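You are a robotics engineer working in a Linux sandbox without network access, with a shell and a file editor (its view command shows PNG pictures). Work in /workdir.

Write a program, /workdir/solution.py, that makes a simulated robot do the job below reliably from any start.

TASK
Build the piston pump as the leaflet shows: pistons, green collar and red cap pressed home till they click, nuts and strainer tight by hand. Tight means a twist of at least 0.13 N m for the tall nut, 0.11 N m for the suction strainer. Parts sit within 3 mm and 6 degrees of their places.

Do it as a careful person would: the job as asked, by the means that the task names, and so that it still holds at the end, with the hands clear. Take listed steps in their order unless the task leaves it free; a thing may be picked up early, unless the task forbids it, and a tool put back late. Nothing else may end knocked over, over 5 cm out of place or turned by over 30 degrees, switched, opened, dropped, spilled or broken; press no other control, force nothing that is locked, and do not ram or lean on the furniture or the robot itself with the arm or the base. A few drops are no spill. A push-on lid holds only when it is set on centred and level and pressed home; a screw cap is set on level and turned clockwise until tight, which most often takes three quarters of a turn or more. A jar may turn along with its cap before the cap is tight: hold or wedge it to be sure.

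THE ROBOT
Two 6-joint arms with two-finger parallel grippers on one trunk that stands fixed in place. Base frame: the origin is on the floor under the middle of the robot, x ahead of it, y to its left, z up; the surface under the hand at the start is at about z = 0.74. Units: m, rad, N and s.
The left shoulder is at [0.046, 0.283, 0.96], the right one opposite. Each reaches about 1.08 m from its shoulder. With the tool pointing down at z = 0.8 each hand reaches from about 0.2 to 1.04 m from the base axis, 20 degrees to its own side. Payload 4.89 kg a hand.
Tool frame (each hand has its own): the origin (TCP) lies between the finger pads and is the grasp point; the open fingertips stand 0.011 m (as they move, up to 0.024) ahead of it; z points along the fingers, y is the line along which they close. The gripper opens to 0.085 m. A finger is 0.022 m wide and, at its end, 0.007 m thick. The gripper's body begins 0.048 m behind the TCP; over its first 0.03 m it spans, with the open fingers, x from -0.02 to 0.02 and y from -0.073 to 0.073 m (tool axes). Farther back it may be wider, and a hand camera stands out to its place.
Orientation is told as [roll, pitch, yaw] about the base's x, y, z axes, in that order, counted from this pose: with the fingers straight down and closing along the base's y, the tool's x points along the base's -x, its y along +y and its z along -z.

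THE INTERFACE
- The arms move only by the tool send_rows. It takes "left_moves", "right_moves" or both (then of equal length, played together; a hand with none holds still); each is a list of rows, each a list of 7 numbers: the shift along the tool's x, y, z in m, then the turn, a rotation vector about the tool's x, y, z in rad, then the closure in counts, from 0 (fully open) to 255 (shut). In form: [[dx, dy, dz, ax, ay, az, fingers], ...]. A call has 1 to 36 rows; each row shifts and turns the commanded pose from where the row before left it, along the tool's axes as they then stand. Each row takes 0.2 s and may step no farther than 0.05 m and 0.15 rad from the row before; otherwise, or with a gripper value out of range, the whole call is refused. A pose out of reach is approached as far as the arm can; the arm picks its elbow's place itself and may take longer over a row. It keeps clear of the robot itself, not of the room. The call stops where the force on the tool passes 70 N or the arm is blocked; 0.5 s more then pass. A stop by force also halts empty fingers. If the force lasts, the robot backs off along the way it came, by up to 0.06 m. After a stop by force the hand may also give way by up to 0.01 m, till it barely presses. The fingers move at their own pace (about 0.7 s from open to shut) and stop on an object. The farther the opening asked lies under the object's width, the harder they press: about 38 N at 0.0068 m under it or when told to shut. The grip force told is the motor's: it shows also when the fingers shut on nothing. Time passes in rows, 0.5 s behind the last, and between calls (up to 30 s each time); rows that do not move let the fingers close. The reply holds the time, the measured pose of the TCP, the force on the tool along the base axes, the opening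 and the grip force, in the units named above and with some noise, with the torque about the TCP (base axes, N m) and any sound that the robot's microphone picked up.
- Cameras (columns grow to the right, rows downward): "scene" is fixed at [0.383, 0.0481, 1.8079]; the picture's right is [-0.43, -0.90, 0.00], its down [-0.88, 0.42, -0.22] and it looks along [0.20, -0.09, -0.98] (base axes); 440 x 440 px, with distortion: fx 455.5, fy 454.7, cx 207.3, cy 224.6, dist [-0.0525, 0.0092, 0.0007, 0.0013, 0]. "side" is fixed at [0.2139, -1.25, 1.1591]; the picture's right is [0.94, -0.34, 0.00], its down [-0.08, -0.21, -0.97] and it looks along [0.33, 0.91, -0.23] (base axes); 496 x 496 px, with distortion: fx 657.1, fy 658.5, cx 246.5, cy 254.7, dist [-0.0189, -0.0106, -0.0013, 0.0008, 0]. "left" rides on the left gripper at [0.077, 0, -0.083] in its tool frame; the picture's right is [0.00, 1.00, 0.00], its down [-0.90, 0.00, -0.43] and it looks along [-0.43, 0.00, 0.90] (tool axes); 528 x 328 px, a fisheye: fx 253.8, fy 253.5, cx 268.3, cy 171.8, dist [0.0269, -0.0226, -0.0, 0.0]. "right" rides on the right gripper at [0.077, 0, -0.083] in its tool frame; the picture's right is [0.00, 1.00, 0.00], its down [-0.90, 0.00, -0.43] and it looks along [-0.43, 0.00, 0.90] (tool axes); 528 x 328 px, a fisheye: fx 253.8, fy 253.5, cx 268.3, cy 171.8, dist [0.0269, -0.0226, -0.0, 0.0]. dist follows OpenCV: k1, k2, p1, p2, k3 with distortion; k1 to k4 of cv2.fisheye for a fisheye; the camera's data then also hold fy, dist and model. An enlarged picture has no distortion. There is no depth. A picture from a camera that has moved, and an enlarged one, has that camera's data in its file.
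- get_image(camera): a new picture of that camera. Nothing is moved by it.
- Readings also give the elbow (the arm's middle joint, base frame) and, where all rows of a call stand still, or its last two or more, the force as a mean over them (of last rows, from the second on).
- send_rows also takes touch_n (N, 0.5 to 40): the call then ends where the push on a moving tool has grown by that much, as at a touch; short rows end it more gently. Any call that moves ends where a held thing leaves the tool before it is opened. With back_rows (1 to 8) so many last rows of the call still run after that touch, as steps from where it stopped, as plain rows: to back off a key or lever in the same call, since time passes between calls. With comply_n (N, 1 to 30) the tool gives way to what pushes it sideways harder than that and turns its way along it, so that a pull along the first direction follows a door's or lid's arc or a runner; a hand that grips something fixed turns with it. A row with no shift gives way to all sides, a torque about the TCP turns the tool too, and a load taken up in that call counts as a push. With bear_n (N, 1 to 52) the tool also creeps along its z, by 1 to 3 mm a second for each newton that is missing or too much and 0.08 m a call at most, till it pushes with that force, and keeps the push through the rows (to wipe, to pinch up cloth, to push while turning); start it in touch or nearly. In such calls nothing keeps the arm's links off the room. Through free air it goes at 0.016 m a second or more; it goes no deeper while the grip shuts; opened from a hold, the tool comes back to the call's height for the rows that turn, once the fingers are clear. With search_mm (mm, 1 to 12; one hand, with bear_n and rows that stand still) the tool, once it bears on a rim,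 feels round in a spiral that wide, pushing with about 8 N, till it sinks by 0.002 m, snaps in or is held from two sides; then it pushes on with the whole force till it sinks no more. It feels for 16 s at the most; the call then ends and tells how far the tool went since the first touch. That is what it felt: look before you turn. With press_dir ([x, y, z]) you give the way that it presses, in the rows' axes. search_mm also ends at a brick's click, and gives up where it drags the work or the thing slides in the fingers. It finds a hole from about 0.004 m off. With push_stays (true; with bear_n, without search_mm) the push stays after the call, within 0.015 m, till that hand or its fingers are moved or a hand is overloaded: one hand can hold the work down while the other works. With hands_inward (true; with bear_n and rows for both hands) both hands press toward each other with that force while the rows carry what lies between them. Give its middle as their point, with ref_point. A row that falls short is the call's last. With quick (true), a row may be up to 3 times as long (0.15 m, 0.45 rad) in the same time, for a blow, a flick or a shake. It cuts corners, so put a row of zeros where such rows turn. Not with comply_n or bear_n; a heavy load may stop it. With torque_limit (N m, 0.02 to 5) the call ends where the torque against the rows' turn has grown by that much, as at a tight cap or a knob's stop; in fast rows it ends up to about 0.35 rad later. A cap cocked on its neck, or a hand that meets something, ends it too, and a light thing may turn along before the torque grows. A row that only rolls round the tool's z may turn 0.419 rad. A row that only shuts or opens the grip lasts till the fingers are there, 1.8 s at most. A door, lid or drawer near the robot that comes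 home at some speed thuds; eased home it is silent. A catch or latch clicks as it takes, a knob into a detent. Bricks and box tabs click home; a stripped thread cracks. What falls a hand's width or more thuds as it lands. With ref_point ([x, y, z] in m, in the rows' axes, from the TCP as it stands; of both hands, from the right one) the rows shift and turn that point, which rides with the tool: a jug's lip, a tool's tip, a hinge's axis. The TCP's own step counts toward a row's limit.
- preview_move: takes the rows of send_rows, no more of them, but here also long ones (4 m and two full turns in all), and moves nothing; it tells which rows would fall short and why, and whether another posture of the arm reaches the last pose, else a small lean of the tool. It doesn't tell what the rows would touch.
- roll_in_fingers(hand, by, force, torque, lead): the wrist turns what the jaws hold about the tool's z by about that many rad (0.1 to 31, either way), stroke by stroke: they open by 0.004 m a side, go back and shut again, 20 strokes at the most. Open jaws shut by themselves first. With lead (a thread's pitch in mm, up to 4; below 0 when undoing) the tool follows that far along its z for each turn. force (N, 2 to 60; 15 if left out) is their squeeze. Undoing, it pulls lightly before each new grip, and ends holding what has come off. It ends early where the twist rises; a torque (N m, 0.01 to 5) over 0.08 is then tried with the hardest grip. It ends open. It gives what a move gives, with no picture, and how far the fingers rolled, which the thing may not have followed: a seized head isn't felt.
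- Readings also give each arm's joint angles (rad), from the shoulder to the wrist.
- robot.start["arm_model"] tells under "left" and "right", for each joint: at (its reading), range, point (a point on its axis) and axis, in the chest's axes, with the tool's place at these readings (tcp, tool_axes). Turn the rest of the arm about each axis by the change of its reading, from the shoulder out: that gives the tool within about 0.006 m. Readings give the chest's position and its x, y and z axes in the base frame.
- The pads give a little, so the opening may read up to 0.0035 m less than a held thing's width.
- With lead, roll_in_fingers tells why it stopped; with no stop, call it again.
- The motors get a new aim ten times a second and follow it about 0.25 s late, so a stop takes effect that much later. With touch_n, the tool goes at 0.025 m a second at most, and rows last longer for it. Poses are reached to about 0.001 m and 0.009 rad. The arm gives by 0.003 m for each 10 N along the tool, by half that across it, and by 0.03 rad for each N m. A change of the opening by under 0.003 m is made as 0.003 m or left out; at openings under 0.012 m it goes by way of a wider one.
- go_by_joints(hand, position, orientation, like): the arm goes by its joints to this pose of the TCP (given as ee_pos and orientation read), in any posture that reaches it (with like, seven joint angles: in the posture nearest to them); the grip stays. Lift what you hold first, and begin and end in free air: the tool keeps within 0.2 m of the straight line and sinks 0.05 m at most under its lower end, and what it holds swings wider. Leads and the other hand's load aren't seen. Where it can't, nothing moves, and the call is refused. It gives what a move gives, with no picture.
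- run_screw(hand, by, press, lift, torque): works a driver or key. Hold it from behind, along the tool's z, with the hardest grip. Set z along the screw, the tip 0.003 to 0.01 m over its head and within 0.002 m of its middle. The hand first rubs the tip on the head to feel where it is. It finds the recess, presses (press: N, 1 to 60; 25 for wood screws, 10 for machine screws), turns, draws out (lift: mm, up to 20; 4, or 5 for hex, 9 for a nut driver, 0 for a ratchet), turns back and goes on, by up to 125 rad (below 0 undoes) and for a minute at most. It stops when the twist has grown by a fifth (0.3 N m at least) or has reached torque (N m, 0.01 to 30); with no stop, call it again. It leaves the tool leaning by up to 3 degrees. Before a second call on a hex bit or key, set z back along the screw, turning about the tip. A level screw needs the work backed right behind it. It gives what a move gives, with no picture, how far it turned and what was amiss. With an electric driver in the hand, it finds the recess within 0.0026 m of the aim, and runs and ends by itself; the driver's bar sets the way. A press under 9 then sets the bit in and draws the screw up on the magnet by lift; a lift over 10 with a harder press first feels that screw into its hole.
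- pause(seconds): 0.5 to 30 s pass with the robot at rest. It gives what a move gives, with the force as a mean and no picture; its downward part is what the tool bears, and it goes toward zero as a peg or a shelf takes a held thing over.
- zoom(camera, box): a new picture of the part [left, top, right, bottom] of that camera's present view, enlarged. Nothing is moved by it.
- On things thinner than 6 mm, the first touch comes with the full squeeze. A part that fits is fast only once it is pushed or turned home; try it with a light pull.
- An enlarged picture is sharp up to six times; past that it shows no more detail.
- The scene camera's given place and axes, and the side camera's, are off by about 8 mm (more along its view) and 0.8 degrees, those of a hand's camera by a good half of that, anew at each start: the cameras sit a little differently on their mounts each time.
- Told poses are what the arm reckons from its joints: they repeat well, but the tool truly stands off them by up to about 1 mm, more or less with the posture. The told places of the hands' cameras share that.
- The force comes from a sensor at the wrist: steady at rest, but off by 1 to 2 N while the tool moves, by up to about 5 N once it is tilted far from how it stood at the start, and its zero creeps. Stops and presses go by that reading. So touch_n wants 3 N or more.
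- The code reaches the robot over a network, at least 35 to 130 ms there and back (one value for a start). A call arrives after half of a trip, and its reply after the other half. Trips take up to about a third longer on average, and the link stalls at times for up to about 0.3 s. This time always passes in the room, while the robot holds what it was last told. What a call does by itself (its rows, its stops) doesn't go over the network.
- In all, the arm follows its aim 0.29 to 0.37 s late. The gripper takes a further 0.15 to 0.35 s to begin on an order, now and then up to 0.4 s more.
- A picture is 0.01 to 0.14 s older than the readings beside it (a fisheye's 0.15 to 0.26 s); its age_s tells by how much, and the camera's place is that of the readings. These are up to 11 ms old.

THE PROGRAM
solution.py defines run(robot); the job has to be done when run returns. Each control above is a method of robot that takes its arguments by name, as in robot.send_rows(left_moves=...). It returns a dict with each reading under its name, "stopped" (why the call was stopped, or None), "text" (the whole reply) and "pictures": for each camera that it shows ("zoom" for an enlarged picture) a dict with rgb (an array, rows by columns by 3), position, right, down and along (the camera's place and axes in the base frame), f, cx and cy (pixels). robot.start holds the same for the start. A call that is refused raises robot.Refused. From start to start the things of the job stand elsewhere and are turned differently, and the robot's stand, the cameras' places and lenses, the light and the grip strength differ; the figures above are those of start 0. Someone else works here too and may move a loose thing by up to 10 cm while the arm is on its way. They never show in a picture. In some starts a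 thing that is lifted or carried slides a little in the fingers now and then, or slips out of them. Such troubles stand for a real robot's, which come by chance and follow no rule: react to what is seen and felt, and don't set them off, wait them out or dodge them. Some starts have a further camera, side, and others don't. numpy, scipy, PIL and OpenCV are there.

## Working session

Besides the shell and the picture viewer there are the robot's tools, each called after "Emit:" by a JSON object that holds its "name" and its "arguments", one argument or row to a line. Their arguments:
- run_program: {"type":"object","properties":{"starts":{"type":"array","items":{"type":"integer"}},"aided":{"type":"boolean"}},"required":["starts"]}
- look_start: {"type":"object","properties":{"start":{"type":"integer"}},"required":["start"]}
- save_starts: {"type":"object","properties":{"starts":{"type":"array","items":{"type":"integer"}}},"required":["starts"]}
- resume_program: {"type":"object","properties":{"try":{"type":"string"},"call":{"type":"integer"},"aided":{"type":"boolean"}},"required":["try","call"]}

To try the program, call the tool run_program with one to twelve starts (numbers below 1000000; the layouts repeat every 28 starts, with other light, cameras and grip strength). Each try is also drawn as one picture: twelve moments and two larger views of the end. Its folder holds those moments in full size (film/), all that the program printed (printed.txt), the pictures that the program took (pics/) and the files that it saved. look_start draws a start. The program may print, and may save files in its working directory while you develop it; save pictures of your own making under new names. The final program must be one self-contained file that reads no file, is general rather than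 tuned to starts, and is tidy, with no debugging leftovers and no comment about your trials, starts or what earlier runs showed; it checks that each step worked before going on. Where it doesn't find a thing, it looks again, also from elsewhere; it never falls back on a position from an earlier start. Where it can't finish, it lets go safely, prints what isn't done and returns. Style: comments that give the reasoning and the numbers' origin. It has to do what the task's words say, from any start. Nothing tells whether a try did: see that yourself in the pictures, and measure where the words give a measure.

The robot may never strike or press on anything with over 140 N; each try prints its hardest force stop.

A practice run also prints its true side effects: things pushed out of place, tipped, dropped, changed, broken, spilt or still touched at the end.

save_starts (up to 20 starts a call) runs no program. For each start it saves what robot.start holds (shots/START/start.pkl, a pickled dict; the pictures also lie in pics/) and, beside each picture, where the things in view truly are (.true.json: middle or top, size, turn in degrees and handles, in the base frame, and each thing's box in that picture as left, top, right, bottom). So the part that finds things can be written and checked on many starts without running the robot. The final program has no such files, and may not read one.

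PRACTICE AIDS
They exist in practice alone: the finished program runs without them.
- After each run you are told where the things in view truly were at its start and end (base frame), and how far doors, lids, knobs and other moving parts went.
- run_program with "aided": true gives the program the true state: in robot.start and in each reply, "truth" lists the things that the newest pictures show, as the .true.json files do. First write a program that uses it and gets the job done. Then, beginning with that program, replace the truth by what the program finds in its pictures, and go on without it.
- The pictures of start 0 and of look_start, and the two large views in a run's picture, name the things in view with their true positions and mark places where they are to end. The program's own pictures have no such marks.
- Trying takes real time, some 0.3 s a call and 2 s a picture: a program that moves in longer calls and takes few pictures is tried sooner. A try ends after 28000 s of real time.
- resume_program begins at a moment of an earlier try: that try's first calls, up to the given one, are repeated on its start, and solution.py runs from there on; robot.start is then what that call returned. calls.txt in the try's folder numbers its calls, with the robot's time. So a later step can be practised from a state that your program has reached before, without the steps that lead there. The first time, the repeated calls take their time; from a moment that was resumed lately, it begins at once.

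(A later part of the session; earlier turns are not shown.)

View /workdir/v/t54.png

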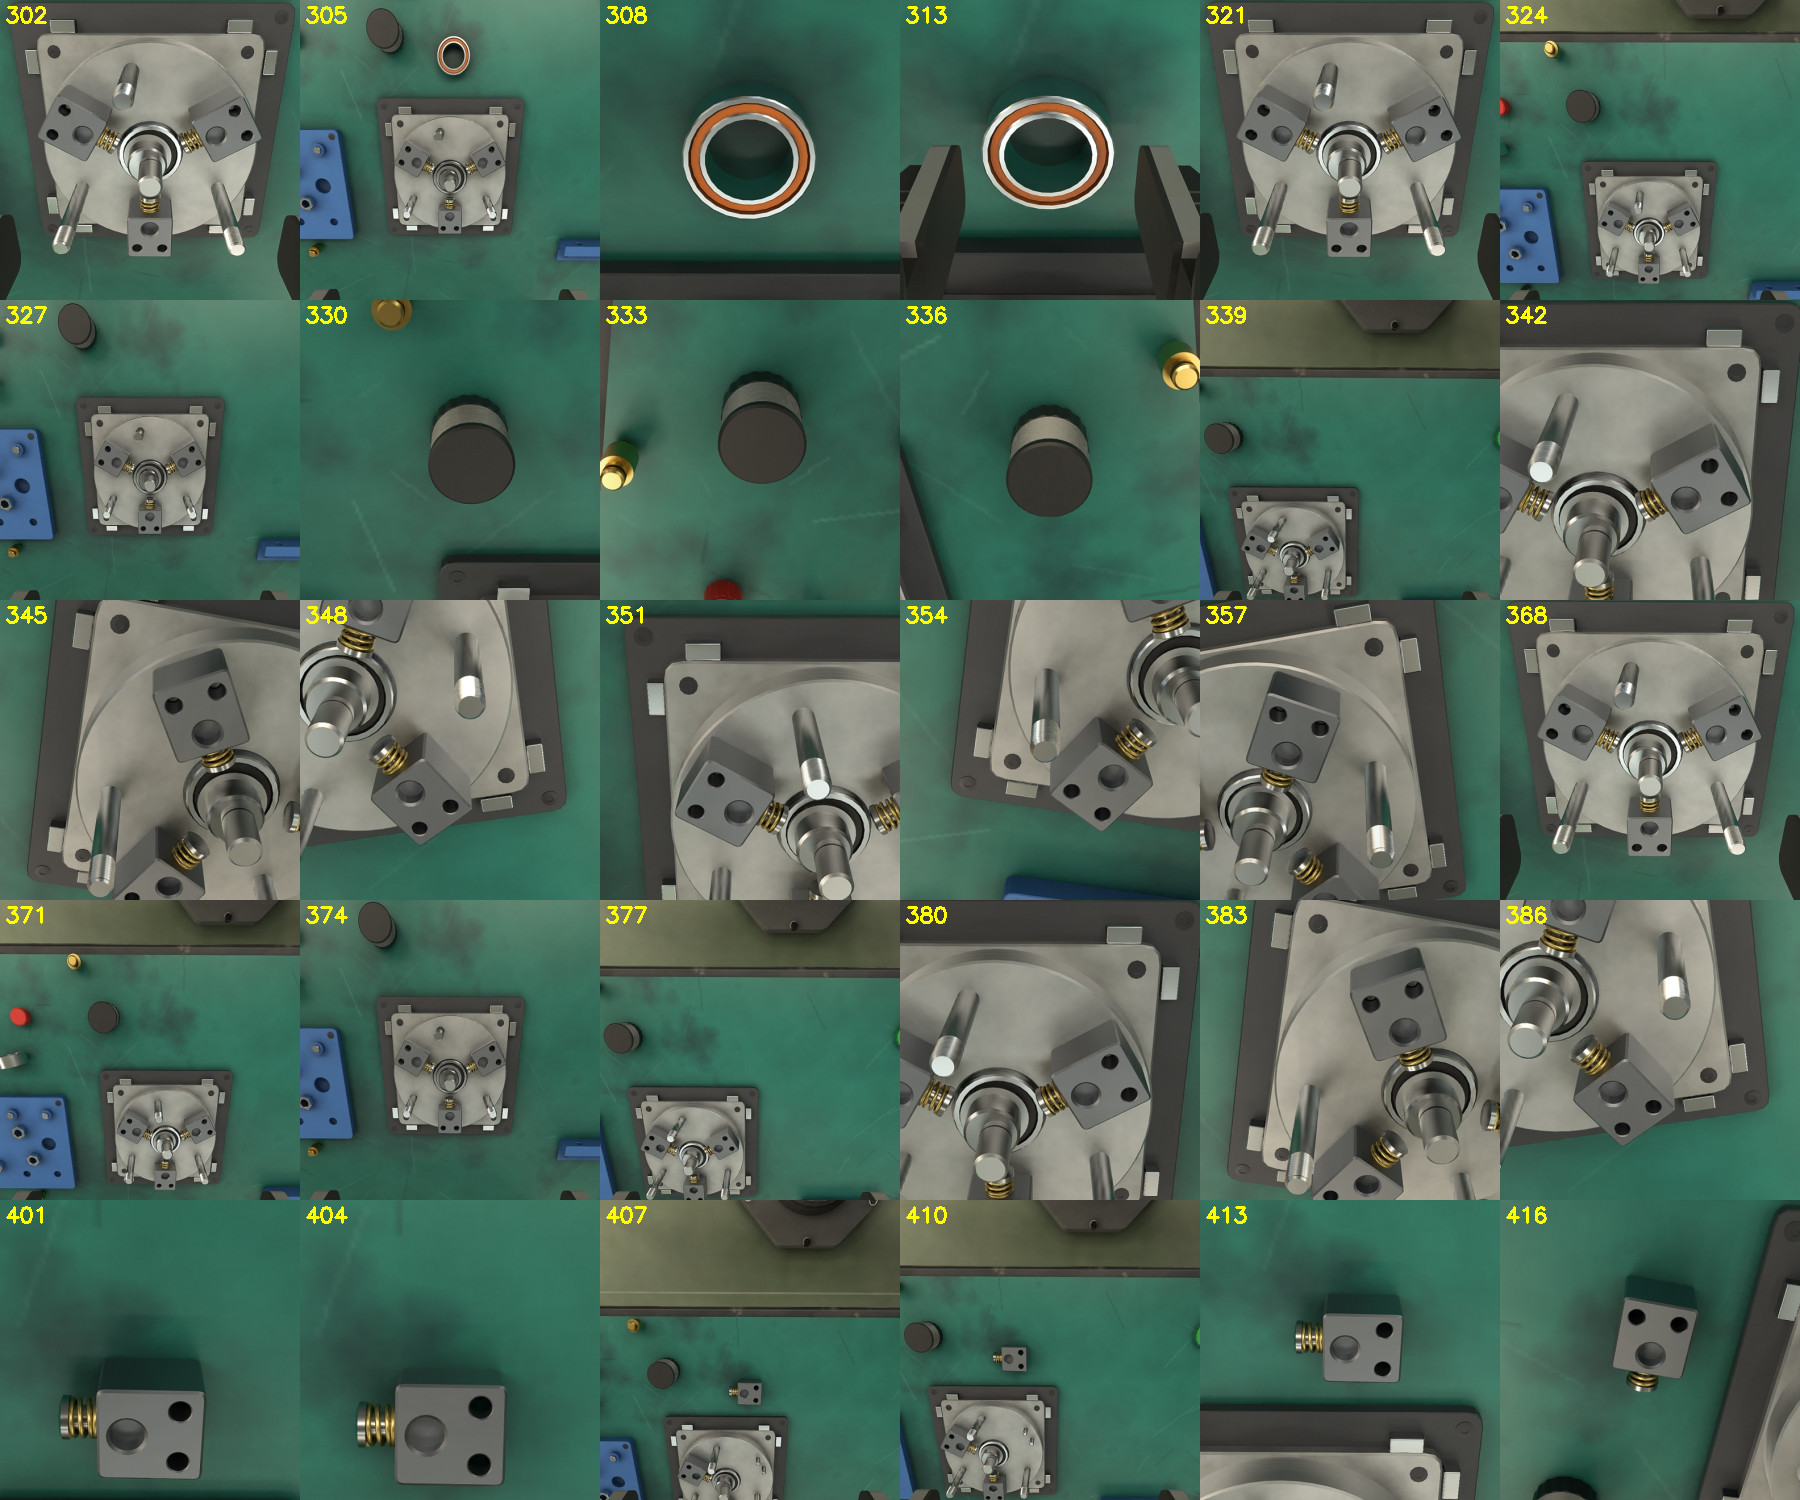

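```bash
cd /workdir && md5sum solution.py bak/final_2.py && wc -l src/*.py && cat src/d_finding.py
```

```text
a030b0fe0c8f2068fa91b89391c67f89  solution.py
a030b0fe0c8f2068fa91b89391c67f89  bak/final_2.py
   207 src/a_geometry.py
   244 src/b_parts.py
   184 src/c_vision.py
   258 src/d_finding.py
   218 src/e_hand.py
   149 src/f_plan.py
   286 src/g_cell.py
   161 src/h_fetch.py
   284 src/i_job.py
  1991 total

# ------------------------------------------------------------------------------- finding things

# Hues as (log red/green, log green/blue), with the housing's deck taken as white.
HUES = {"grey": (0, 0), "red": (1.4, 0.05), "orange": (0.55, 0.57), "brass": (0.15, 0.5), "green": (-0.85, 0.6),
        "mat": (-0.45, 0.12), "blue": (-0.45, -0.45)}
COLOURS = np.array([*HUES, "dark"])
# Of a fit's quality: true ones reach 0.7 to 0.98, chance ones about 0.5; a faint one is worth a closer look.
FAINT, LIKELY, SURE = 0.35, 0.58, 0.8
PLAUSIBLE = 0.48                                 # for a fit to several views at once, which chance favours less


def colour_names(colours):
    logs = np.log(np.nan_to_num(colours) + 0.04)
    hues = logs[..., :2] - logs[..., 1:]
    nearest = np.argmin([((hues - hue) ** 2).sum(axis=-1) for hue in HUES.values()], axis=0)
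    return COLOURS[np.where((nearest == 0) & (colours[..., 1] < 0.5), -1, nearest)]


class Thing:
    """A part that has been seen. It rests on a surface so high over the bench, or is a stray (level None) that
    lies on other things; rack is what holds it, if any."""

    def __init__(self, kind, frame, quality=1., level=0., rack=None):
        if kind.reversible and tilt_of(frame) > 110 * DEG:
            frame = frame @ upside_down(kind.height)[0]
        self.kind, self.frame, self.quality, self.level, self.rack = kind, frame, quality, level, rack

    @property
    def middle(self):
        return apply(self.frame, self.kind.middle)

    @property
    def outline(self):
        return apply(self.frame, self.kind.look(self.frame).shape.points)

    @property
    def askew(self):
        return self.kind.quarter_turns(self.frame) > 0.15

    def overlaps(self, other):
        if (self.kind is TRAY) != (other.kind is TRAY):
            return False
        for rack, part in ((self, other), (other, self)):
            if rack.kind is RACK and part.kind is not RACK:
                x, y, _ = apply(inverse(rack.frame), part.middle)
                return -22 + 12 * (part.kind is PISTON) < x < 10 and abs(y) < 70      # its pistons pass for other parts
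        return length((self.middle - other.middle)[:2]) < 0.75 * (self.kind.radius + other.kind.radius)


def judge(views, kind, frame, share, others=()):
    """The weight of a fit among its rivals, and the Thing. All attitudes are weighed by the part's fullest
    model; of two with the same outline, the one that also accounts for a hole weighs more."""
    def shown(shape):
        scores, counts = np.array([agreement(view, shape, frame, others) for view in views]).T
        return scores @ counts / max(counts.sum(), 1), counts.sum()
    look, (score, count) = kind.look(frame), shown(kind.side.shape)
    quality = (share + shown(look.shape)[0]) / 2 / look.clarity
    return (score - FAINT * kind.side.clarity) * np.sqrt(count), Thing(kind, frame, quality)


def weightiest(fits):
    return max(fits, key=lambda fit: fit[0], default=(0, None))[1]


def fits_of(view, kind, results, leeway, others=()):
    """Refines the results of a scan, and judges those that look like the part."""
    fits = []
    for score, frame in results:
        look = kind.look(frame)
        if score > 0.25 * look.clarity:
            share, frame = refine(view, look.shape, frame, leeway, pivot=kind.middle, others=others)
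            if view.painted(frame, look.patches) >= 0.5 and view.holds(apply(frame, kind.shape.points), 0).mean() > 0.9:
                fits.append(judge([view], kind, frame, share, others))
    return fits


def locate(view, kind, near, level, reach, fallen=True, others=()):
    """The best match for a part that rests within reach of a point, on a surface so high; or None."""
    spot = np.r_[near[:2], view.housing[2, 3] + level]
    fine = max(1.5 * view.pixel_size(spot), 0.4)
    step, fits = max(fine, 1., kind.radius / 30), []
    for rest, period in kind.rests + kind.falls * fallen:
        rest, look = shifted(rest, -apply(rest, kind.middle) * [1, 1, 0]), kind.look(rest)
        pace = np.clip(2.2 * step / np.linalg.norm(apply(rest, look.shape.points)[:, :2], axis=1).max(), 4 * DEG, 20 * DEG)
        turns = np.arange(-period / 2, period / 2, pace) if period else [0]
        results = scan(view, look.shape, [pose(spot, turn) @ rest for turn in turns], grid(reach, step), step, others, look.patches)
        # Coarse steps may leave the best on the next of its rings, or its holes beside the true ones.
        about = pose(apply(results[0][1], kind.middle))
        turned = [about @ pose(yaw=turn) @ inverse(about) @ results[0][1] for turn in span(pace / 2 * (period > 0), pace / 6)]
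        results = results[:4] + scan(view, look.shape, turned, grid(2, fine), fine, others, look.patches)[:1]
        leans = 0 < tilt_of(rest) < 60 * DEG     # on something, at no set angle
        fits += fits_of(view, kind, results, [2, 2, 1, 0.15, 0.15, 0.3] if leans else [2, 2, 0.3, 0, 0, period / 6], others)
    thing = weightiest(fits)
    return thing and Thing(kind, thing.frame, thing.quality, level)


def attitudes(kind):
    """All the ways in which a part may be turned about its middle, so close that its edges move by 6 mm at most."""
    step = min(6 / np.linalg.norm(kind.shape.points - kind.middle, axis=1).max(), 18 * DEG)
    steepest = 30 if kind is RING else 105 if kind.reversible else 181
    spins = np.arange(0, kind.period, 90 * DEG if kind is CAMSHAFT else step) if kind.period else [0]
    return [pose(yaw=turn, pitch=tilt) @ pose(yaw=spin) @ pose(-kind.middle) for tilt in np.arange(0, steepest * DEG, step)
            for turn in np.linspace(0, 2 * np.pi, int(2 * np.pi * np.sin(tilt) / step) + 1, endpoint=False) for spin in spins]


def stray(views, kind, low, high, others):
    """The best match in several views for a part in any attitude whose middle is near the line from low to high."""
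    def best_shifts(frames, shifts, step, others=()):
        results = []
        for frame in frames:
            shape = kind.look(frame).shape
            scores, counts = zip(*[edge_scores(view, shape, frame, shifts, step, others, 70) for view in views])
            weights = (np.array(counts) @ np.array(scores) / max(sum(counts), 1) - 0.15) * np.sqrt(sum(counts))
            results.append((weights.max(), shifted(frame, shifts[weights.argmax()])))
        return [frame for _, frame in sorted(results, key=lambda result: -result[0])]
    line = np.linspace(low, high, int(length(high - low) / 3)) - (low + high) / 2
    shifts = (line[:, None] + grid(7 + kind.radius / 4, 2)).reshape(-1, 3)
    rough = best_shifts([shifted(frame, (low + high) / 2) for frame in attitudes(kind)], shifts, 2)
    close = np.vstack([grid(2, 1) + UP * z for z in span(3, 1.5)])
    fits = []
    for frame in best_shifts(rough[:200], close, 1.2, others)[:25]:
        about = frame @ pose(kind.middle)

        def place(x, _=None):
            return about @ nudge(x) @ pose(-kind.middle)
        leeway = [2, 2, 2, 0.2, 0.2, 0.2 * (kind.period > 0)]
        x, share = adjust(views, kind.look(frame).shape, place, leeway, (7, 6, 5, 4, 3, 2, 2), others)
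        buried = np.mean(sum(shape.contains(apply(inverse(where) @ place(x), 0.7 * kind.shape.points + 0.3 * kind.middle))
                             for shape, where in others) > 0)
        if buried < 0.15:
            fits.append(judge(views, kind, place(x), share, others))
    thing = weightiest(fits)
    return thing and Thing(kind, thing.frame, thing.quality, None)


def slid(view, kind, held):
    """The pose of a part in the hand, if it is seen to have slid down the pads or swung between them since it
    was held so; else None. One picture tells little along its line of sight, so no other shift is looked for."""
    hand, middle = view.hand_pose, apply(held, kind.middle)
    play = grid(1.2, 0.6) @ hand[:3, :3].T
    swung = [hand @ pose(middle, pitch=pitch) @ pose(-middle) @ held for pitch in span(21 * DEG, 3 * DEG)]
    down = np.array([(x, y, -z) for x in span(0.5, 0.5) for y in span(1.2, 0.6) for z in np.arange(0, 12, 0.7)])
    kept, moved = scan(view, kind.shape, [hand @ held], play, 0.7), scan(view, kind.shape, swung, down @ hand[:3, :3].T, 0.7)
    # By chance the wider search gains up to 0.05; a slide of 3 mm costs the old pose 0.13 or more.
    return inverse(hand) @ moved[0][1] if moved[0][0] > max(kept[0][0] + 0.12, 0.45) else None


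def blobs(view, mask, level):
    """The patches of a mask that lie wholly in the picture: (mask, middle pixel, half size in mm, area)."""
    mask = cv2.morphologyEx(mask.astype(np.uint8), cv2.MORPH_OPEN, np.ones((2, 2)))
    count, labels, stats, _ = cv2.connectedComponentsWithStats(cv2.morphologyEx(mask, cv2.MORPH_CLOSE, np.ones((3, 3))))
    for label, (left, top, width, height, area) in enumerate(stats[1:], 1):
        centre = np.array([left + (width - 1) / 2, top + (height - 1) / 2])
        scale = view.pixel_size(view.on_level(centre, level))
        if area * scale ** 2 > 40 and min(left, top, mask.shape[1] - left - width, mask.shape[0] - top - height) > 0:
            yield labels == label, centre, max(width, height) * scale / 2, area * scale ** 2


def covered(view, things):
    """The mask of these things, each given by points on it."""
    mask = np.zeros(view.rgb.shape[:2], np.uint8)
    for points in things:
        cv2.fillConvexPoly(mask, cv2.convexHull(view.project(points).round().astype(np.int32)), 1)
    return mask


def arrivals(view, before, kind, known):
    """The pixels where a picture shows something of this part's size that an earlier one from the same place
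    did not, apart from the known things; the largest first."""
    pixels = np.dstack(np.indices(view.rgb.shape[:2])[::-1]).astype(float)
    pixels = before.project(view.on_level(pixels, view.housing[2, 3] + DECK / 2)).astype(np.float32)
    old, box = cv2.remap(before.smooth, pixels, None, cv2.INTER_LINEAR, borderMode=cv2.BORDER_REPLICATE), np.ones((3, 3))
    old *= np.median((view.smooth + 1) / (old + 1), axis=(0, 1))  # the exposure differs
    # An edge may have moved by a pixel; grain and soft shadows change less than this.
    new = (np.maximum(view.smooth - cv2.dilate(old, box), cv2.erode(old, box) - view.smooth) > 10 + 0.07 * old).any(axis=2)
    new &= (view.tint("blue mat") == 0) & (cv2.dilate(covered(view, known), np.ones((5, 5))) == 0)
    patches = blobs(view, cv2.morphologyEx(np.uint8(new), cv2.MORPH_CLOSE, np.ones((7, 7))), view.housing[2, 3])
    return [centre for _, centre, _, area in sorted(patches, key=lambda patch: -patch[3]) if area > 0.6 * kind.radius ** 2]


def things_in(view, kinds, known, fallen):
    """The matches for these kinds of parts in a picture, apart from the known things."""
    bench, blue, mask = view.housing[2, 3], view.tint("blue"), np.uint8(view.tint("blue mat") == 0)
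    # No part is 60 mm wide both ways. What is, is the leaflet or the bench beyond the mat, which a part may touch.
    size = 2 * int(30 / view.scale) + 1
    taken = cv2.morphologyEx(mask, cv2.MORPH_OPEN, np.ones((size, size)))
    mask[cv2.dilate(taken | covered(view, known), np.ones((3, 3))) > 0] = 0
    found = []
    for blob, centre, size, area in blobs(view, mask, bench):
        around = cv2.dilate(blob.astype(np.uint8), np.ones((9, 9))).astype(bool) & ~blob
        level = TRAY_TOP * (blue[around].mean() > 0.6)
        for kind in sorted([kind for kind in kinds if kind not in (RACK, TRAY)], key=lambda kind: abs(size - kind.radius)):
            amount = area * view.tint(kind.colours)[blob].mean()
            if 0.6 * kind.radius < size < 110 and amount > 0.25 * kind.radius ** 2:
                spot = view.on_level(centre, bench + level + 0.6 * kind.height)
                found.append(locate(view, kind, spot, level, max(size - kind.radius, 0) + 7, fallen))
                if found[-1] and found[-1].quality > SURE and size < 1.4 * kind.radius:
                    break                        # this part is all there is to the patch
    for _, centre, size, area in blobs(view, blue, bench):
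        kind = RACK if area < 12000 else TRAY                     # they cover some 6000 and 23000 square mm
        if kind in kinds and 50 < size < 130:
            found.append(locate(view, kind, view.on_level(centre, bench + 15), 0, 20))
    return [thing for thing in found if thing]


def free_mat(view):
    """Points on the bench, 3 mm or so apart, that have 25 mm of bare mat on all sides."""
    size = 2 * int(25 / view.scale) + 1
    mask = cv2.medianBlur(view.tint("mat").astype(np.uint8), 7)   # scratches and specks don't count
    rows, columns = np.nonzero(cv2.erode(mask, np.ones((size, size)), borderValue=0)[::4, ::4])
    return view.on_level(4. * np.c_[columns, rows], view.housing[2, 3])


def distinct(things):
    """Of things that claim the same place, the one that fits best."""
    kept = []
    for thing in sorted(things, key=lambda thing: -thing.quality):
        if not any(thing.overlaps(other) for other in kept):
            kept.append(thing)
    return kept


def find_housing(view, bench):
    """Its rim first, then its turn. None if it is not in the picture."""
    rim = Shape(4.).circle(70.5, DECK).circle(22, DECK).circle(11.15, SEAT - 0.7).drum([(71, 15), (71, DECK - 1)], bore=21, outline=False)
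    middle = view.on_level(np.array(view.rgb.shape[1::-1]) / 2, bench)
    score, frame = scan(view, rim, [pose(middle)], grid(300, 2.5), 2.5)[0]
    turned = scan(view, HOUSING, [frame @ pose(yaw=yaw) for yaw in span(np.pi, 4 * DEG)], grid(6, 2), 2, most=300)
    return turned[0][1] if score > 0.5 and turned[0][0] > 0.35 else None


def find_leaflet(view, near):
    """By its foot, with paper behind it and mat before it. None if it is not in the picture."""
    row = np.array([(0, y, 0) for y in span(CARD_HALF - 10, 20)])
    patches = [(row + (15 * CARD_LEAN, 0, 15), "grey dark"), (row - (12, 0, 0), "mat")]
    results = scan(view, CARD, [pose(near, turn) for turn in span(24 * DEG, 2 * DEG)], grid(170, 5), 5, patches=patches)
    return results[0][1] if results[0][0] > FAINT else None


def calibrate(views, housing):
    """The error of a camera's mount and the housing's pose, such that all views of it agree; with the
    share of its edges that they then show."""
    def place(x, view):
        view.correct(nudge(x[:6]))
        return shifted(housing, x[6:9]) @ pose(yaw=x[9])

    def misfit(x):
        return np.concatenate([(view.project(apply(place(x * leeway, view), marks)) - pixels).ravel()
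                               for view, pixels in zip(views, seen)] + [3 * x])
    marks, seen, leeway = HOUSING.points[::10], [], np.array([5, 5, 8, 0.01, 0.01, 0.01, 20, 20, 20, 0.05])
    for view in views:                           # each view by itself gives a first answer
        frames = [shifted(housing, UP * dz) @ pose(yaw=yaw) for dz in span(15, 3) for yaw in span(3 * DEG, 1.5 * DEG)]
        frame = scan(view, HOUSING, frames, grid(24, 1.5), 1.5, most=250)[0][1]
        seen.append(view.project(apply(refine(view, HOUSING, frame, [3, 3, 3, 0.02, 0.02, 0.02])[1], marks)))
    first = least_squares(misfit, np.zeros(10), loss="soft_l1").x * leeway
    x, share = adjust(views, HOUSING, lambda x, view: place(first + x, view), leeway, (3, 2, 2, 2))
    return nudge((first + x)[:6]), place(first + x, views[0]), share
```

```bash
cd /workdir && cat src/g_cell.py
```

```text
# ------------------------------------------------------------------------- moving about the bench

def thinned(points, step):
    return np.unique(np.round(points / step), axis=0) * step


class Bench:
    """The two hands, and what they know of the things around the housing."""
    GAP = 4.                                     # between a pad and the part, before the fingers close
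    # Where to look for parts, from the housing: a first round covers the mat, the rest overlap it.
    SPOTS = ([(x, y) for y in (300, 80, -170, -430) for x in (100, -110)]
             + [(0, y) for y in (-500, -300, 0, 190, 450)] + [(230, y) for y in (350, 100, -150, -420)])

    def __init__(self, robot):
        self.hands = [Hand(robot, "left"), Hand(robot, "right")]
        self.active = self.hands[1]
        self.housing = pose((600, 0, 740))       # until it is found; the task gives the bench's height
        self.loose, self.fitted = [], []
        self.slots = set(SLOTS)                  # those of the rack that hold a piston
        self.bare, self.snags = np.zeros((0, 3)), np.zeros((0, 3))    # points of free mat; where fingers were stopped
        self.leaflet = None                      # its pose, once it has been seen
        self.vain = []                           # each (kind, point) of a close look that did not find it
        self.album = {}                          # for a spot, the hand that looked at it and what it saw

    # ---- what is in the way

    def pump(self):
        """Points on the housing, its fixture and all that has been fitted, in the housing's axes."""
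        fixture = [Shape(6.).polygon(rectangle(-a, a, -a, a), z).points for a, z in ((91, 7.3), (80, 16))]
        return np.vstack([*fixture, HOUSING.points, *[apply(step.place, step.kind.shape.points) for step in self.fitted]])

    def things(self, without=None):
        """The loose things and the pistons in the rack, but for one thing and what that holds."""
        loose = [thing for thing in self.loose if thing is not without]
        return loose + [Thing(PISTON, rack.frame @ SLOTS[y], rack.quality, rack=rack) for rack in loose if rack.kind is RACK for y in self.slots]

    def known(self, kind):
        return [thing for thing in self.things() if thing.kind is kind]

    def obstacles(self, without=None):
        """Points on top of everything that stands on the bench."""
        return np.vstack([self.snags, apply(self.housing, self.pump()), *[thing.outline for thing in self.things(without)]])

    def solids(self, housing, without=None):
        """The (shape, pose) of the pump's parts and of the loose ones."""
        return [(HOUSING, housing), *[(step.kind.shape, housing @ step.place) for step in self.fitted],
                *[(thing.kind.shape, thing.frame) for thing in self.things(without) if thing.quality > LIKELY]]

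    def room(self, frame, opening, obstacles):
        """How far the hand, coming down along its fingers to this pose, keeps from the obstacles. Its outline
        was measured: fingers 22 by 8 mm for the last 6 mm, then 14 thick, widening to the knuckles; camera; body."""
        x, y, z = apply(inverse(frame), obstacles).T
        rise = z + tip_depth(opening)
        fingers = np.max([np.abs(x) - np.interp(rise, [18, 36, 38], [11, 13.5, 19.5]),
                          np.abs(y) - opening / 2 - np.interp(rise, [5.5, 6.5, 26, 48, 75], [8, 14, 14, 31, 42]), -rise,
                          np.minimum(opening / 2 - self.GAP - np.abs(y), 40 - rise)], axis=0)
        camera = np.max([np.abs(x + 83) - 20, np.abs(y) - 20, 77 - z], axis=0)
        return float(np.min([fingers, camera, np.maximum(np.hypot(x, y) - 58, 80 - z)], initial=99))

    def bumps(self, frame):
        """Whether camera, knuckles, body or wrist come within 5 mm of the bench or the leaflet."""
        corners = [(*corner, z) for box, z in ((rectangle(-103, 0, -20, 20), 77), (rectangle(-20, 20, -70, 70), 50)) for corner in box]
        points = apply(frame, [*corners, *loop(45, 80), *loop(50, 150), *loop(60, 220)])
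        hits = points[:, 2] < self.housing[2, 3] + 5
        if self.leaflet is not None:
            x, y, z = apply(inverse(self.leaflet), points).T
            hits |= (x > z * CARD_LEAN - 6) & (np.abs(y) < CARD_HALF + 5) & (z < CARD_TOP + 5)
        return hits.any()

    def strain(self, hand, frame, opening=0., obstacles=None):
        """How awkward a pose is for the hand; infinite if it cannot be taken."""
        spare, twist = hand.posture(frame)
        spare = min(spare, hand.spare_reach(shifted(frame, UP * 50)))
        # Leaning far over towards the robot, the forearm would come down to the bench.
        folded = tilt_of(frame) > 35 * DEG and frame[0, 2] < 0.49 * np.sin(tilt_of(frame))
        if spare < 3 or abs(twist) > hand.WOUND + 3 * DEG or folded or hand.cramped(frame) or self.bumps(frame):
            return np.inf
        room = 8 if obstacles is None else min(self.room(frame, opening, obstacles), 8)
        ease = min(spare, hand.ARM - 165 - spare, 100) - 500 * hand.has_balked(frame)
        return np.inf if room < 0 else 8 - room + 2 - ease / 50 + 0.5 * abs(twist) + 0.3 * abs(yaw_of(frame))

    def around(self, point, without=None):
        """The obstacles near a point, continued down to the bench for the sake of a leaning hand."""
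        tops = self.obstacles(without)
        tops = tops[np.linalg.norm((tops - point)[:, :2], axis=1) < 330]
        points = np.vstack([tops, *[thinned(tops, 3) - UP * depth for depth in range(15, 120, 15)]])
        return points[points[:, 2] > self.housing[2, 3]]

    def travel(self, hand, goal):
        """Up, across and down, no higher than what stands on the way asks for."""
        hang, spread = 25, 75 + 300 * np.sin(max(tilt_of(hand.aim), tilt_of(goal)))
        if hand.load:
            hang, spread = max(32, length(origin(hand.load.frame))), spread + hand.load.kind.radius
        here, there = origin(hand.aim), origin(goal)
        corners = []
        for end in (here, there) if self.leaflet is not None and abs(here[1] - there[1]) > 100 else ():
            behind = apply(inverse(self.leaflet), end)[0] + 60
            if behind > 0:                       # a place beside the leaflet is left and entered from the front
                corners.append(end - behind * self.leaflet[:3, 0])
        route = [here, *corners, there]
        passed = np.vstack([np.linspace(a, b, 30) for a, b in zip(route, route[1:])])
        tops = self.obstacles()
        near = cKDTree(passed[:, :2]).query(tops[:, :2])[0] < spread
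        height = max(tops[near, 2].max(initial=self.housing[2, 3]) + hang + 12, min(here[2], there[2]))
        legs = [hand.aim]
        for point, turned in zip(route, [hand.aim] * (len(route) - 1) + [goal]):
            legs.append(hand.within_reach(shifted(turned, np.r_[point[:2], max(point[2], height)] - origin(turned)), 3))
        legs[-1:] = [*hand.detour(*legs[-2:]), legs[-1]]
        hand.move(*[b for a, b in zip(legs, legs[1:] + [goal]) if not np.allclose(a, b, atol=0.01)] or [goal])

    def rest(self, hand):
        """Sends a hand out of the way, high up on its own side."""
        aside = pose((400, hand.sign * 550, 1050))
        if length(origin(hand.aim) - origin(aside)) > 20:
            self.travel(hand, aside)

    def use(self, hand):
        self.rest(self.hands[hand is self.hands[0]])
        self.active = hand
        if hand.housing is not None:             # the two arms' reckonings differ by up to 3 mm
            self.housing = hand.housing

    def nearest_hand(self, frame):
        """The hand in use if it gets there with ease, else the one that has more reach to spare."""
        return max(self.hands, key=lambda hand: min(hand.spare_reach(frame), 100) + 30 * (hand is self.active)
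                   + min(hand.sign * frame[1, 3] + 150, 0))

    # ---- looking

    def calibrate(self):
        """Finds the housing, and has each hand look at it from five sides."""
        right, found = self.hands[1], None
        self.use(right)
        for x, y in ((560, -100), (560, 150), (560, -350), (400, -100)):
            right.move(right.within_reach(pose((x, y, 1110))))
            found = find_housing(right.view((148, 0, 388, 240)), self.housing[2, 3])
            if found is not None:
                break
        else:
            raise Trouble("the housing was not found")
        self.housing = found
        for hand in self.hands[::-1]:
            self.use(hand)
            middle, views = apply(self.housing, UP * DECK), []
            for yaw, slant, distance in ((0, 25.5, 240), (0, 0, 240), (75, 25.5, 220), (0, 35, 320), (-75, 25.5, 220)):
                self.travel(hand, hand.facing(middle, distance, yaw * DEG, slant * DEG))
                views.append(hand.look(middle, 190))
            hand.mount_error, hand.housing, share = calibrate(views, self.housing)
            if share < 0.6:
                raise Trouble(f"the {hand.side} camera could not be calibrated")
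            deck = apply(hand.housing, np.vstack([loop(radius, DECK, 20) for radius in (30, 38, 45)]))
            hand.white = np.nanmedian(np.vstack([view.colours(deck) for view in views]), axis=0)
            self.housing = hand.housing

    def overlook(self, spot, hand=None):
        """A picture of 0.36 m of the bench about a spot, told from the housing; with the hand that took it."""
        point = origin(self.housing) + (*spot, 0)
        # The hand stays upright, 0.32 m over the bench, and never goes farther ahead than the housing's rim.
        frame = pose(point + (min(-8, 60 - spot[0]), 0, 320))
        hand = hand or self.nearest_hand(frame)
        self.use(hand)
        self.travel(hand, hand.within_reach(frame))
        hand.open_to(85)
        return hand, hand.look(point, 360)

    def survey(self, spot, kinds, thorough=True):
        """Notes what rests on mat and tray about a spot; if thorough, also faint matches and parts that have
        fallen over."""
        hand, view = self.overlook(spot, self.album.get(spot, [None])[0])
        others = [thing.outline for thing in self.things() if (thing.rack or thing.kind not in [*kinds, TRAY]) and thing.quality > LIKELY]
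        things = [thing for thing in things_in(view, kinds, [apply(hand.housing, self.pump()), *others], thorough)
                  if thing.quality > (FAINT if thorough else LIKELY) and self.worth_a_look(thing.kind, thing.middle)]
        self.loose = distinct(self.loose + things)
        self.bare = thinned(np.vstack([self.bare, free_mat(view)]), (30, 30, 20))
        return hand, view

    def misses(self, kind, point):
        return sum(other is kind and length((point - where)[:2]) < 12 for other, where in self.vain)

    def worth_a_look(self, kind, point):
        """Not so what is printed on the leaflet, nor a place that has been searched closely twice."""
        x, y, _ = (-1, 0, 0) if self.leaflet is None else apply(inverse(self.leaflet), point)
        return (x < 5 or abs(y) > CARD_HALF) and self.misses(kind, point) < 2

    def missing(self):
        had = [thing.kind for kind in KINDS for thing in self.known(kind) if thing.quality > LIKELY]
        had += [step.kind for step in self.fitted]
        return [kind for kind in KINDS if had.count(kind) < kind.count]

    def take_stock(self):
        for aside in (0, 130, -130):
            if self.leaflet is None:
                near = origin(self.housing) + (210, aside, 0)
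                self.travel(self.active, self.active.facing(near, 540, 0))
                self.leaflet = find_leaflet(self.active.look(near, 750), near)
        for spot in self.SPOTS[:8]:
            self.album[spot] = self.survey(spot, [kind for kind in KINDS if kind is not PISTON], thorough=False)
        for spot in self.SPOTS[8:]:
            if self.missing():
                self.survey(spot, self.missing())
        self.album[0, 0] = self.overlook((0, 0))

    def search(self, kind, near):
        """Looks for a part that is gone: near a point first, then farther and farther from it."""
        near = tuple((near - origin(self.housing))[:2])
        for spot in [near, *sorted(self.SPOTS, key=lambda spot: (spot not in self.album, length(np.subtract(spot, near))))]:
            if kind not in self.missing():
                return
            hand, view = self.survey(spot, self.missing())
            for thing in sorted(self.known(kind), key=lambda thing: -thing.quality):
                if thing.quality <= LIKELY and kind in self.missing():
                    self.inspect(self.nearest_hand(pose(thing.middle)), thing, 0)
            if spot in self.album:               # what has come to lie on something shows as a change
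                fitted = [apply(hand.housing @ step.place, step.kind.shape.points) for step in self.fitted if spot != (0, 0)]
                known = fitted + [thing.outline for thing in self.things() if thing.kind.radius < 30 and thing.quality > LIKELY]
                for pixel in arrivals(view, self.album[spot][1], kind, known)[:3]:
                    point = view.on_level(pixel, hand.housing[2, 3] + DECK / 2)
                    if kind in self.missing() and self.worth_a_look(kind, point):
                        self.vain += [(kind, point)] * 2
                        self.examine(hand, kind, view, pixel)
        if kind is PISTON and kind in self.missing():
            self.slots = set(SLOTS)              # the rack is to be counted anew

    def examine(self, hand, kind, view, pixel):
        """Looks from three sides at what a pixel showed, and notes the part if that is it."""
        bench = hand.housing[2, 3]
        over_pump = length((view.on_level(pixel, bench + DECK) - origin(hand.housing))[:2]) < 100
        low, high = (view.on_level(pixel, bench + z) for z in (3, (100 if over_pump else 45) + kind.height / 2))
        middle, views = (low + high) / 2, []
        self.use(hand)
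        for yaw, slant in ((0, 25), (-80, 28), (80, 28), (0, 5), (-40, 40), (40, 40)):
            frame = hand.facing(middle, 210 + 2 * kind.radius, yaw * DEG, slant * DEG)
            if len(views) < 3 and self.strain(hand, frame, 85, self.around(middle)) < np.inf:
                self.travel(hand, frame)
                views.append(hand.look(middle, 80 + 2 * max(kind.radius, kind.height / 2)))
        thing = views and stray(views, kind, low, high, self.solids(hand.housing))
        if thing and thing.quality > PLAUSIBLE:
            self.loose.append(Thing(kind, thing.frame, 1., None))
            self.vain = []

    def inspect(self, hand, thing, yaw):
        """Looks closely at a part, from two sides if need be, and corrects its pose. Forgets it if it is gone."""
        kind, obstacles, found = thing.kind, self.around(thing.middle), None
        top = thing.outline[:, 2].max()
        over = [hand.within_reach(pose((*thing.middle[:2], top + 50 + 1.5 * max(kind.radius, 20) + higher), turn), 8)
                for turn in (yaw, 0) for higher in (0, 30, 60)]
        over = [frame for frame in over if self.strain(hand, frame) < np.inf and self.room(frame, 85, obstacles) > 8]
        self.use(hand)
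        afar = [hand.facing(thing.middle, 250, 0, slant * DEG) for slant in (10, 25, 40)]
        for frame in over[:1] + [frame for frame in afar if not self.bumps(frame)][:1]:
            self.travel(hand, frame)
            hand.open_to(85)
            view = hand.look(thing.middle, max(85, 2.6 * kind.radius, 1.6 * kind.height))
            found = locate(view, kind, thing.middle, thing.level, 10)
            if found and found.quality > LIKELY:
                thing.frame, thing.quality = found.frame, found.quality
                if kind is RACK:
                    self.count_pistons(view, thing)
                return True
        self.loose.remove(thing)
        self.vain.append((kind, thing.middle))
        if found and found.quality > 0.2 and self.misses(kind, thing.middle) > 1 and kind is not RACK:
            self.examine(hand, kind, view, view.project(thing.middle))       # something is there: it may lean
        return False

    def count_pistons(self, view, rack):
        """A slot that shows neither a piston's head nor what lies under it is behind a finger: it counts as before."""
        head, _ = PISTON.side.patches[0]
        full, empty = ({y for y, slot in SLOTS.items() if view.painted(rack.frame @ slot, [(head, colours)]) > 0.5}
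                       for colours in ("brass", "blue mat"))
        self.slots = (self.slots - empty) | full

    def oversee(self, hand):
        """Takes a picture of the pump. The housing has some play in its fixture and shifts under a push."""
        middle = apply(hand.housing, UP * DECK)
        self.travel(hand, hand.facing(middle, 240, 0))
        hand.open_to(85)
        view = hand.look(middle, 190)
        share, found = refine(view, HOUSING, hand.housing, [2, 2, 0, 0, 0, 0.02], others=self.solids(hand.housing)[1:])
        if share > 0.5:
            change = inverse(hand.housing) @ found
            for each in self.hands:
                each.housing = each.housing @ change
            self.housing = hand.housing
        return view
```

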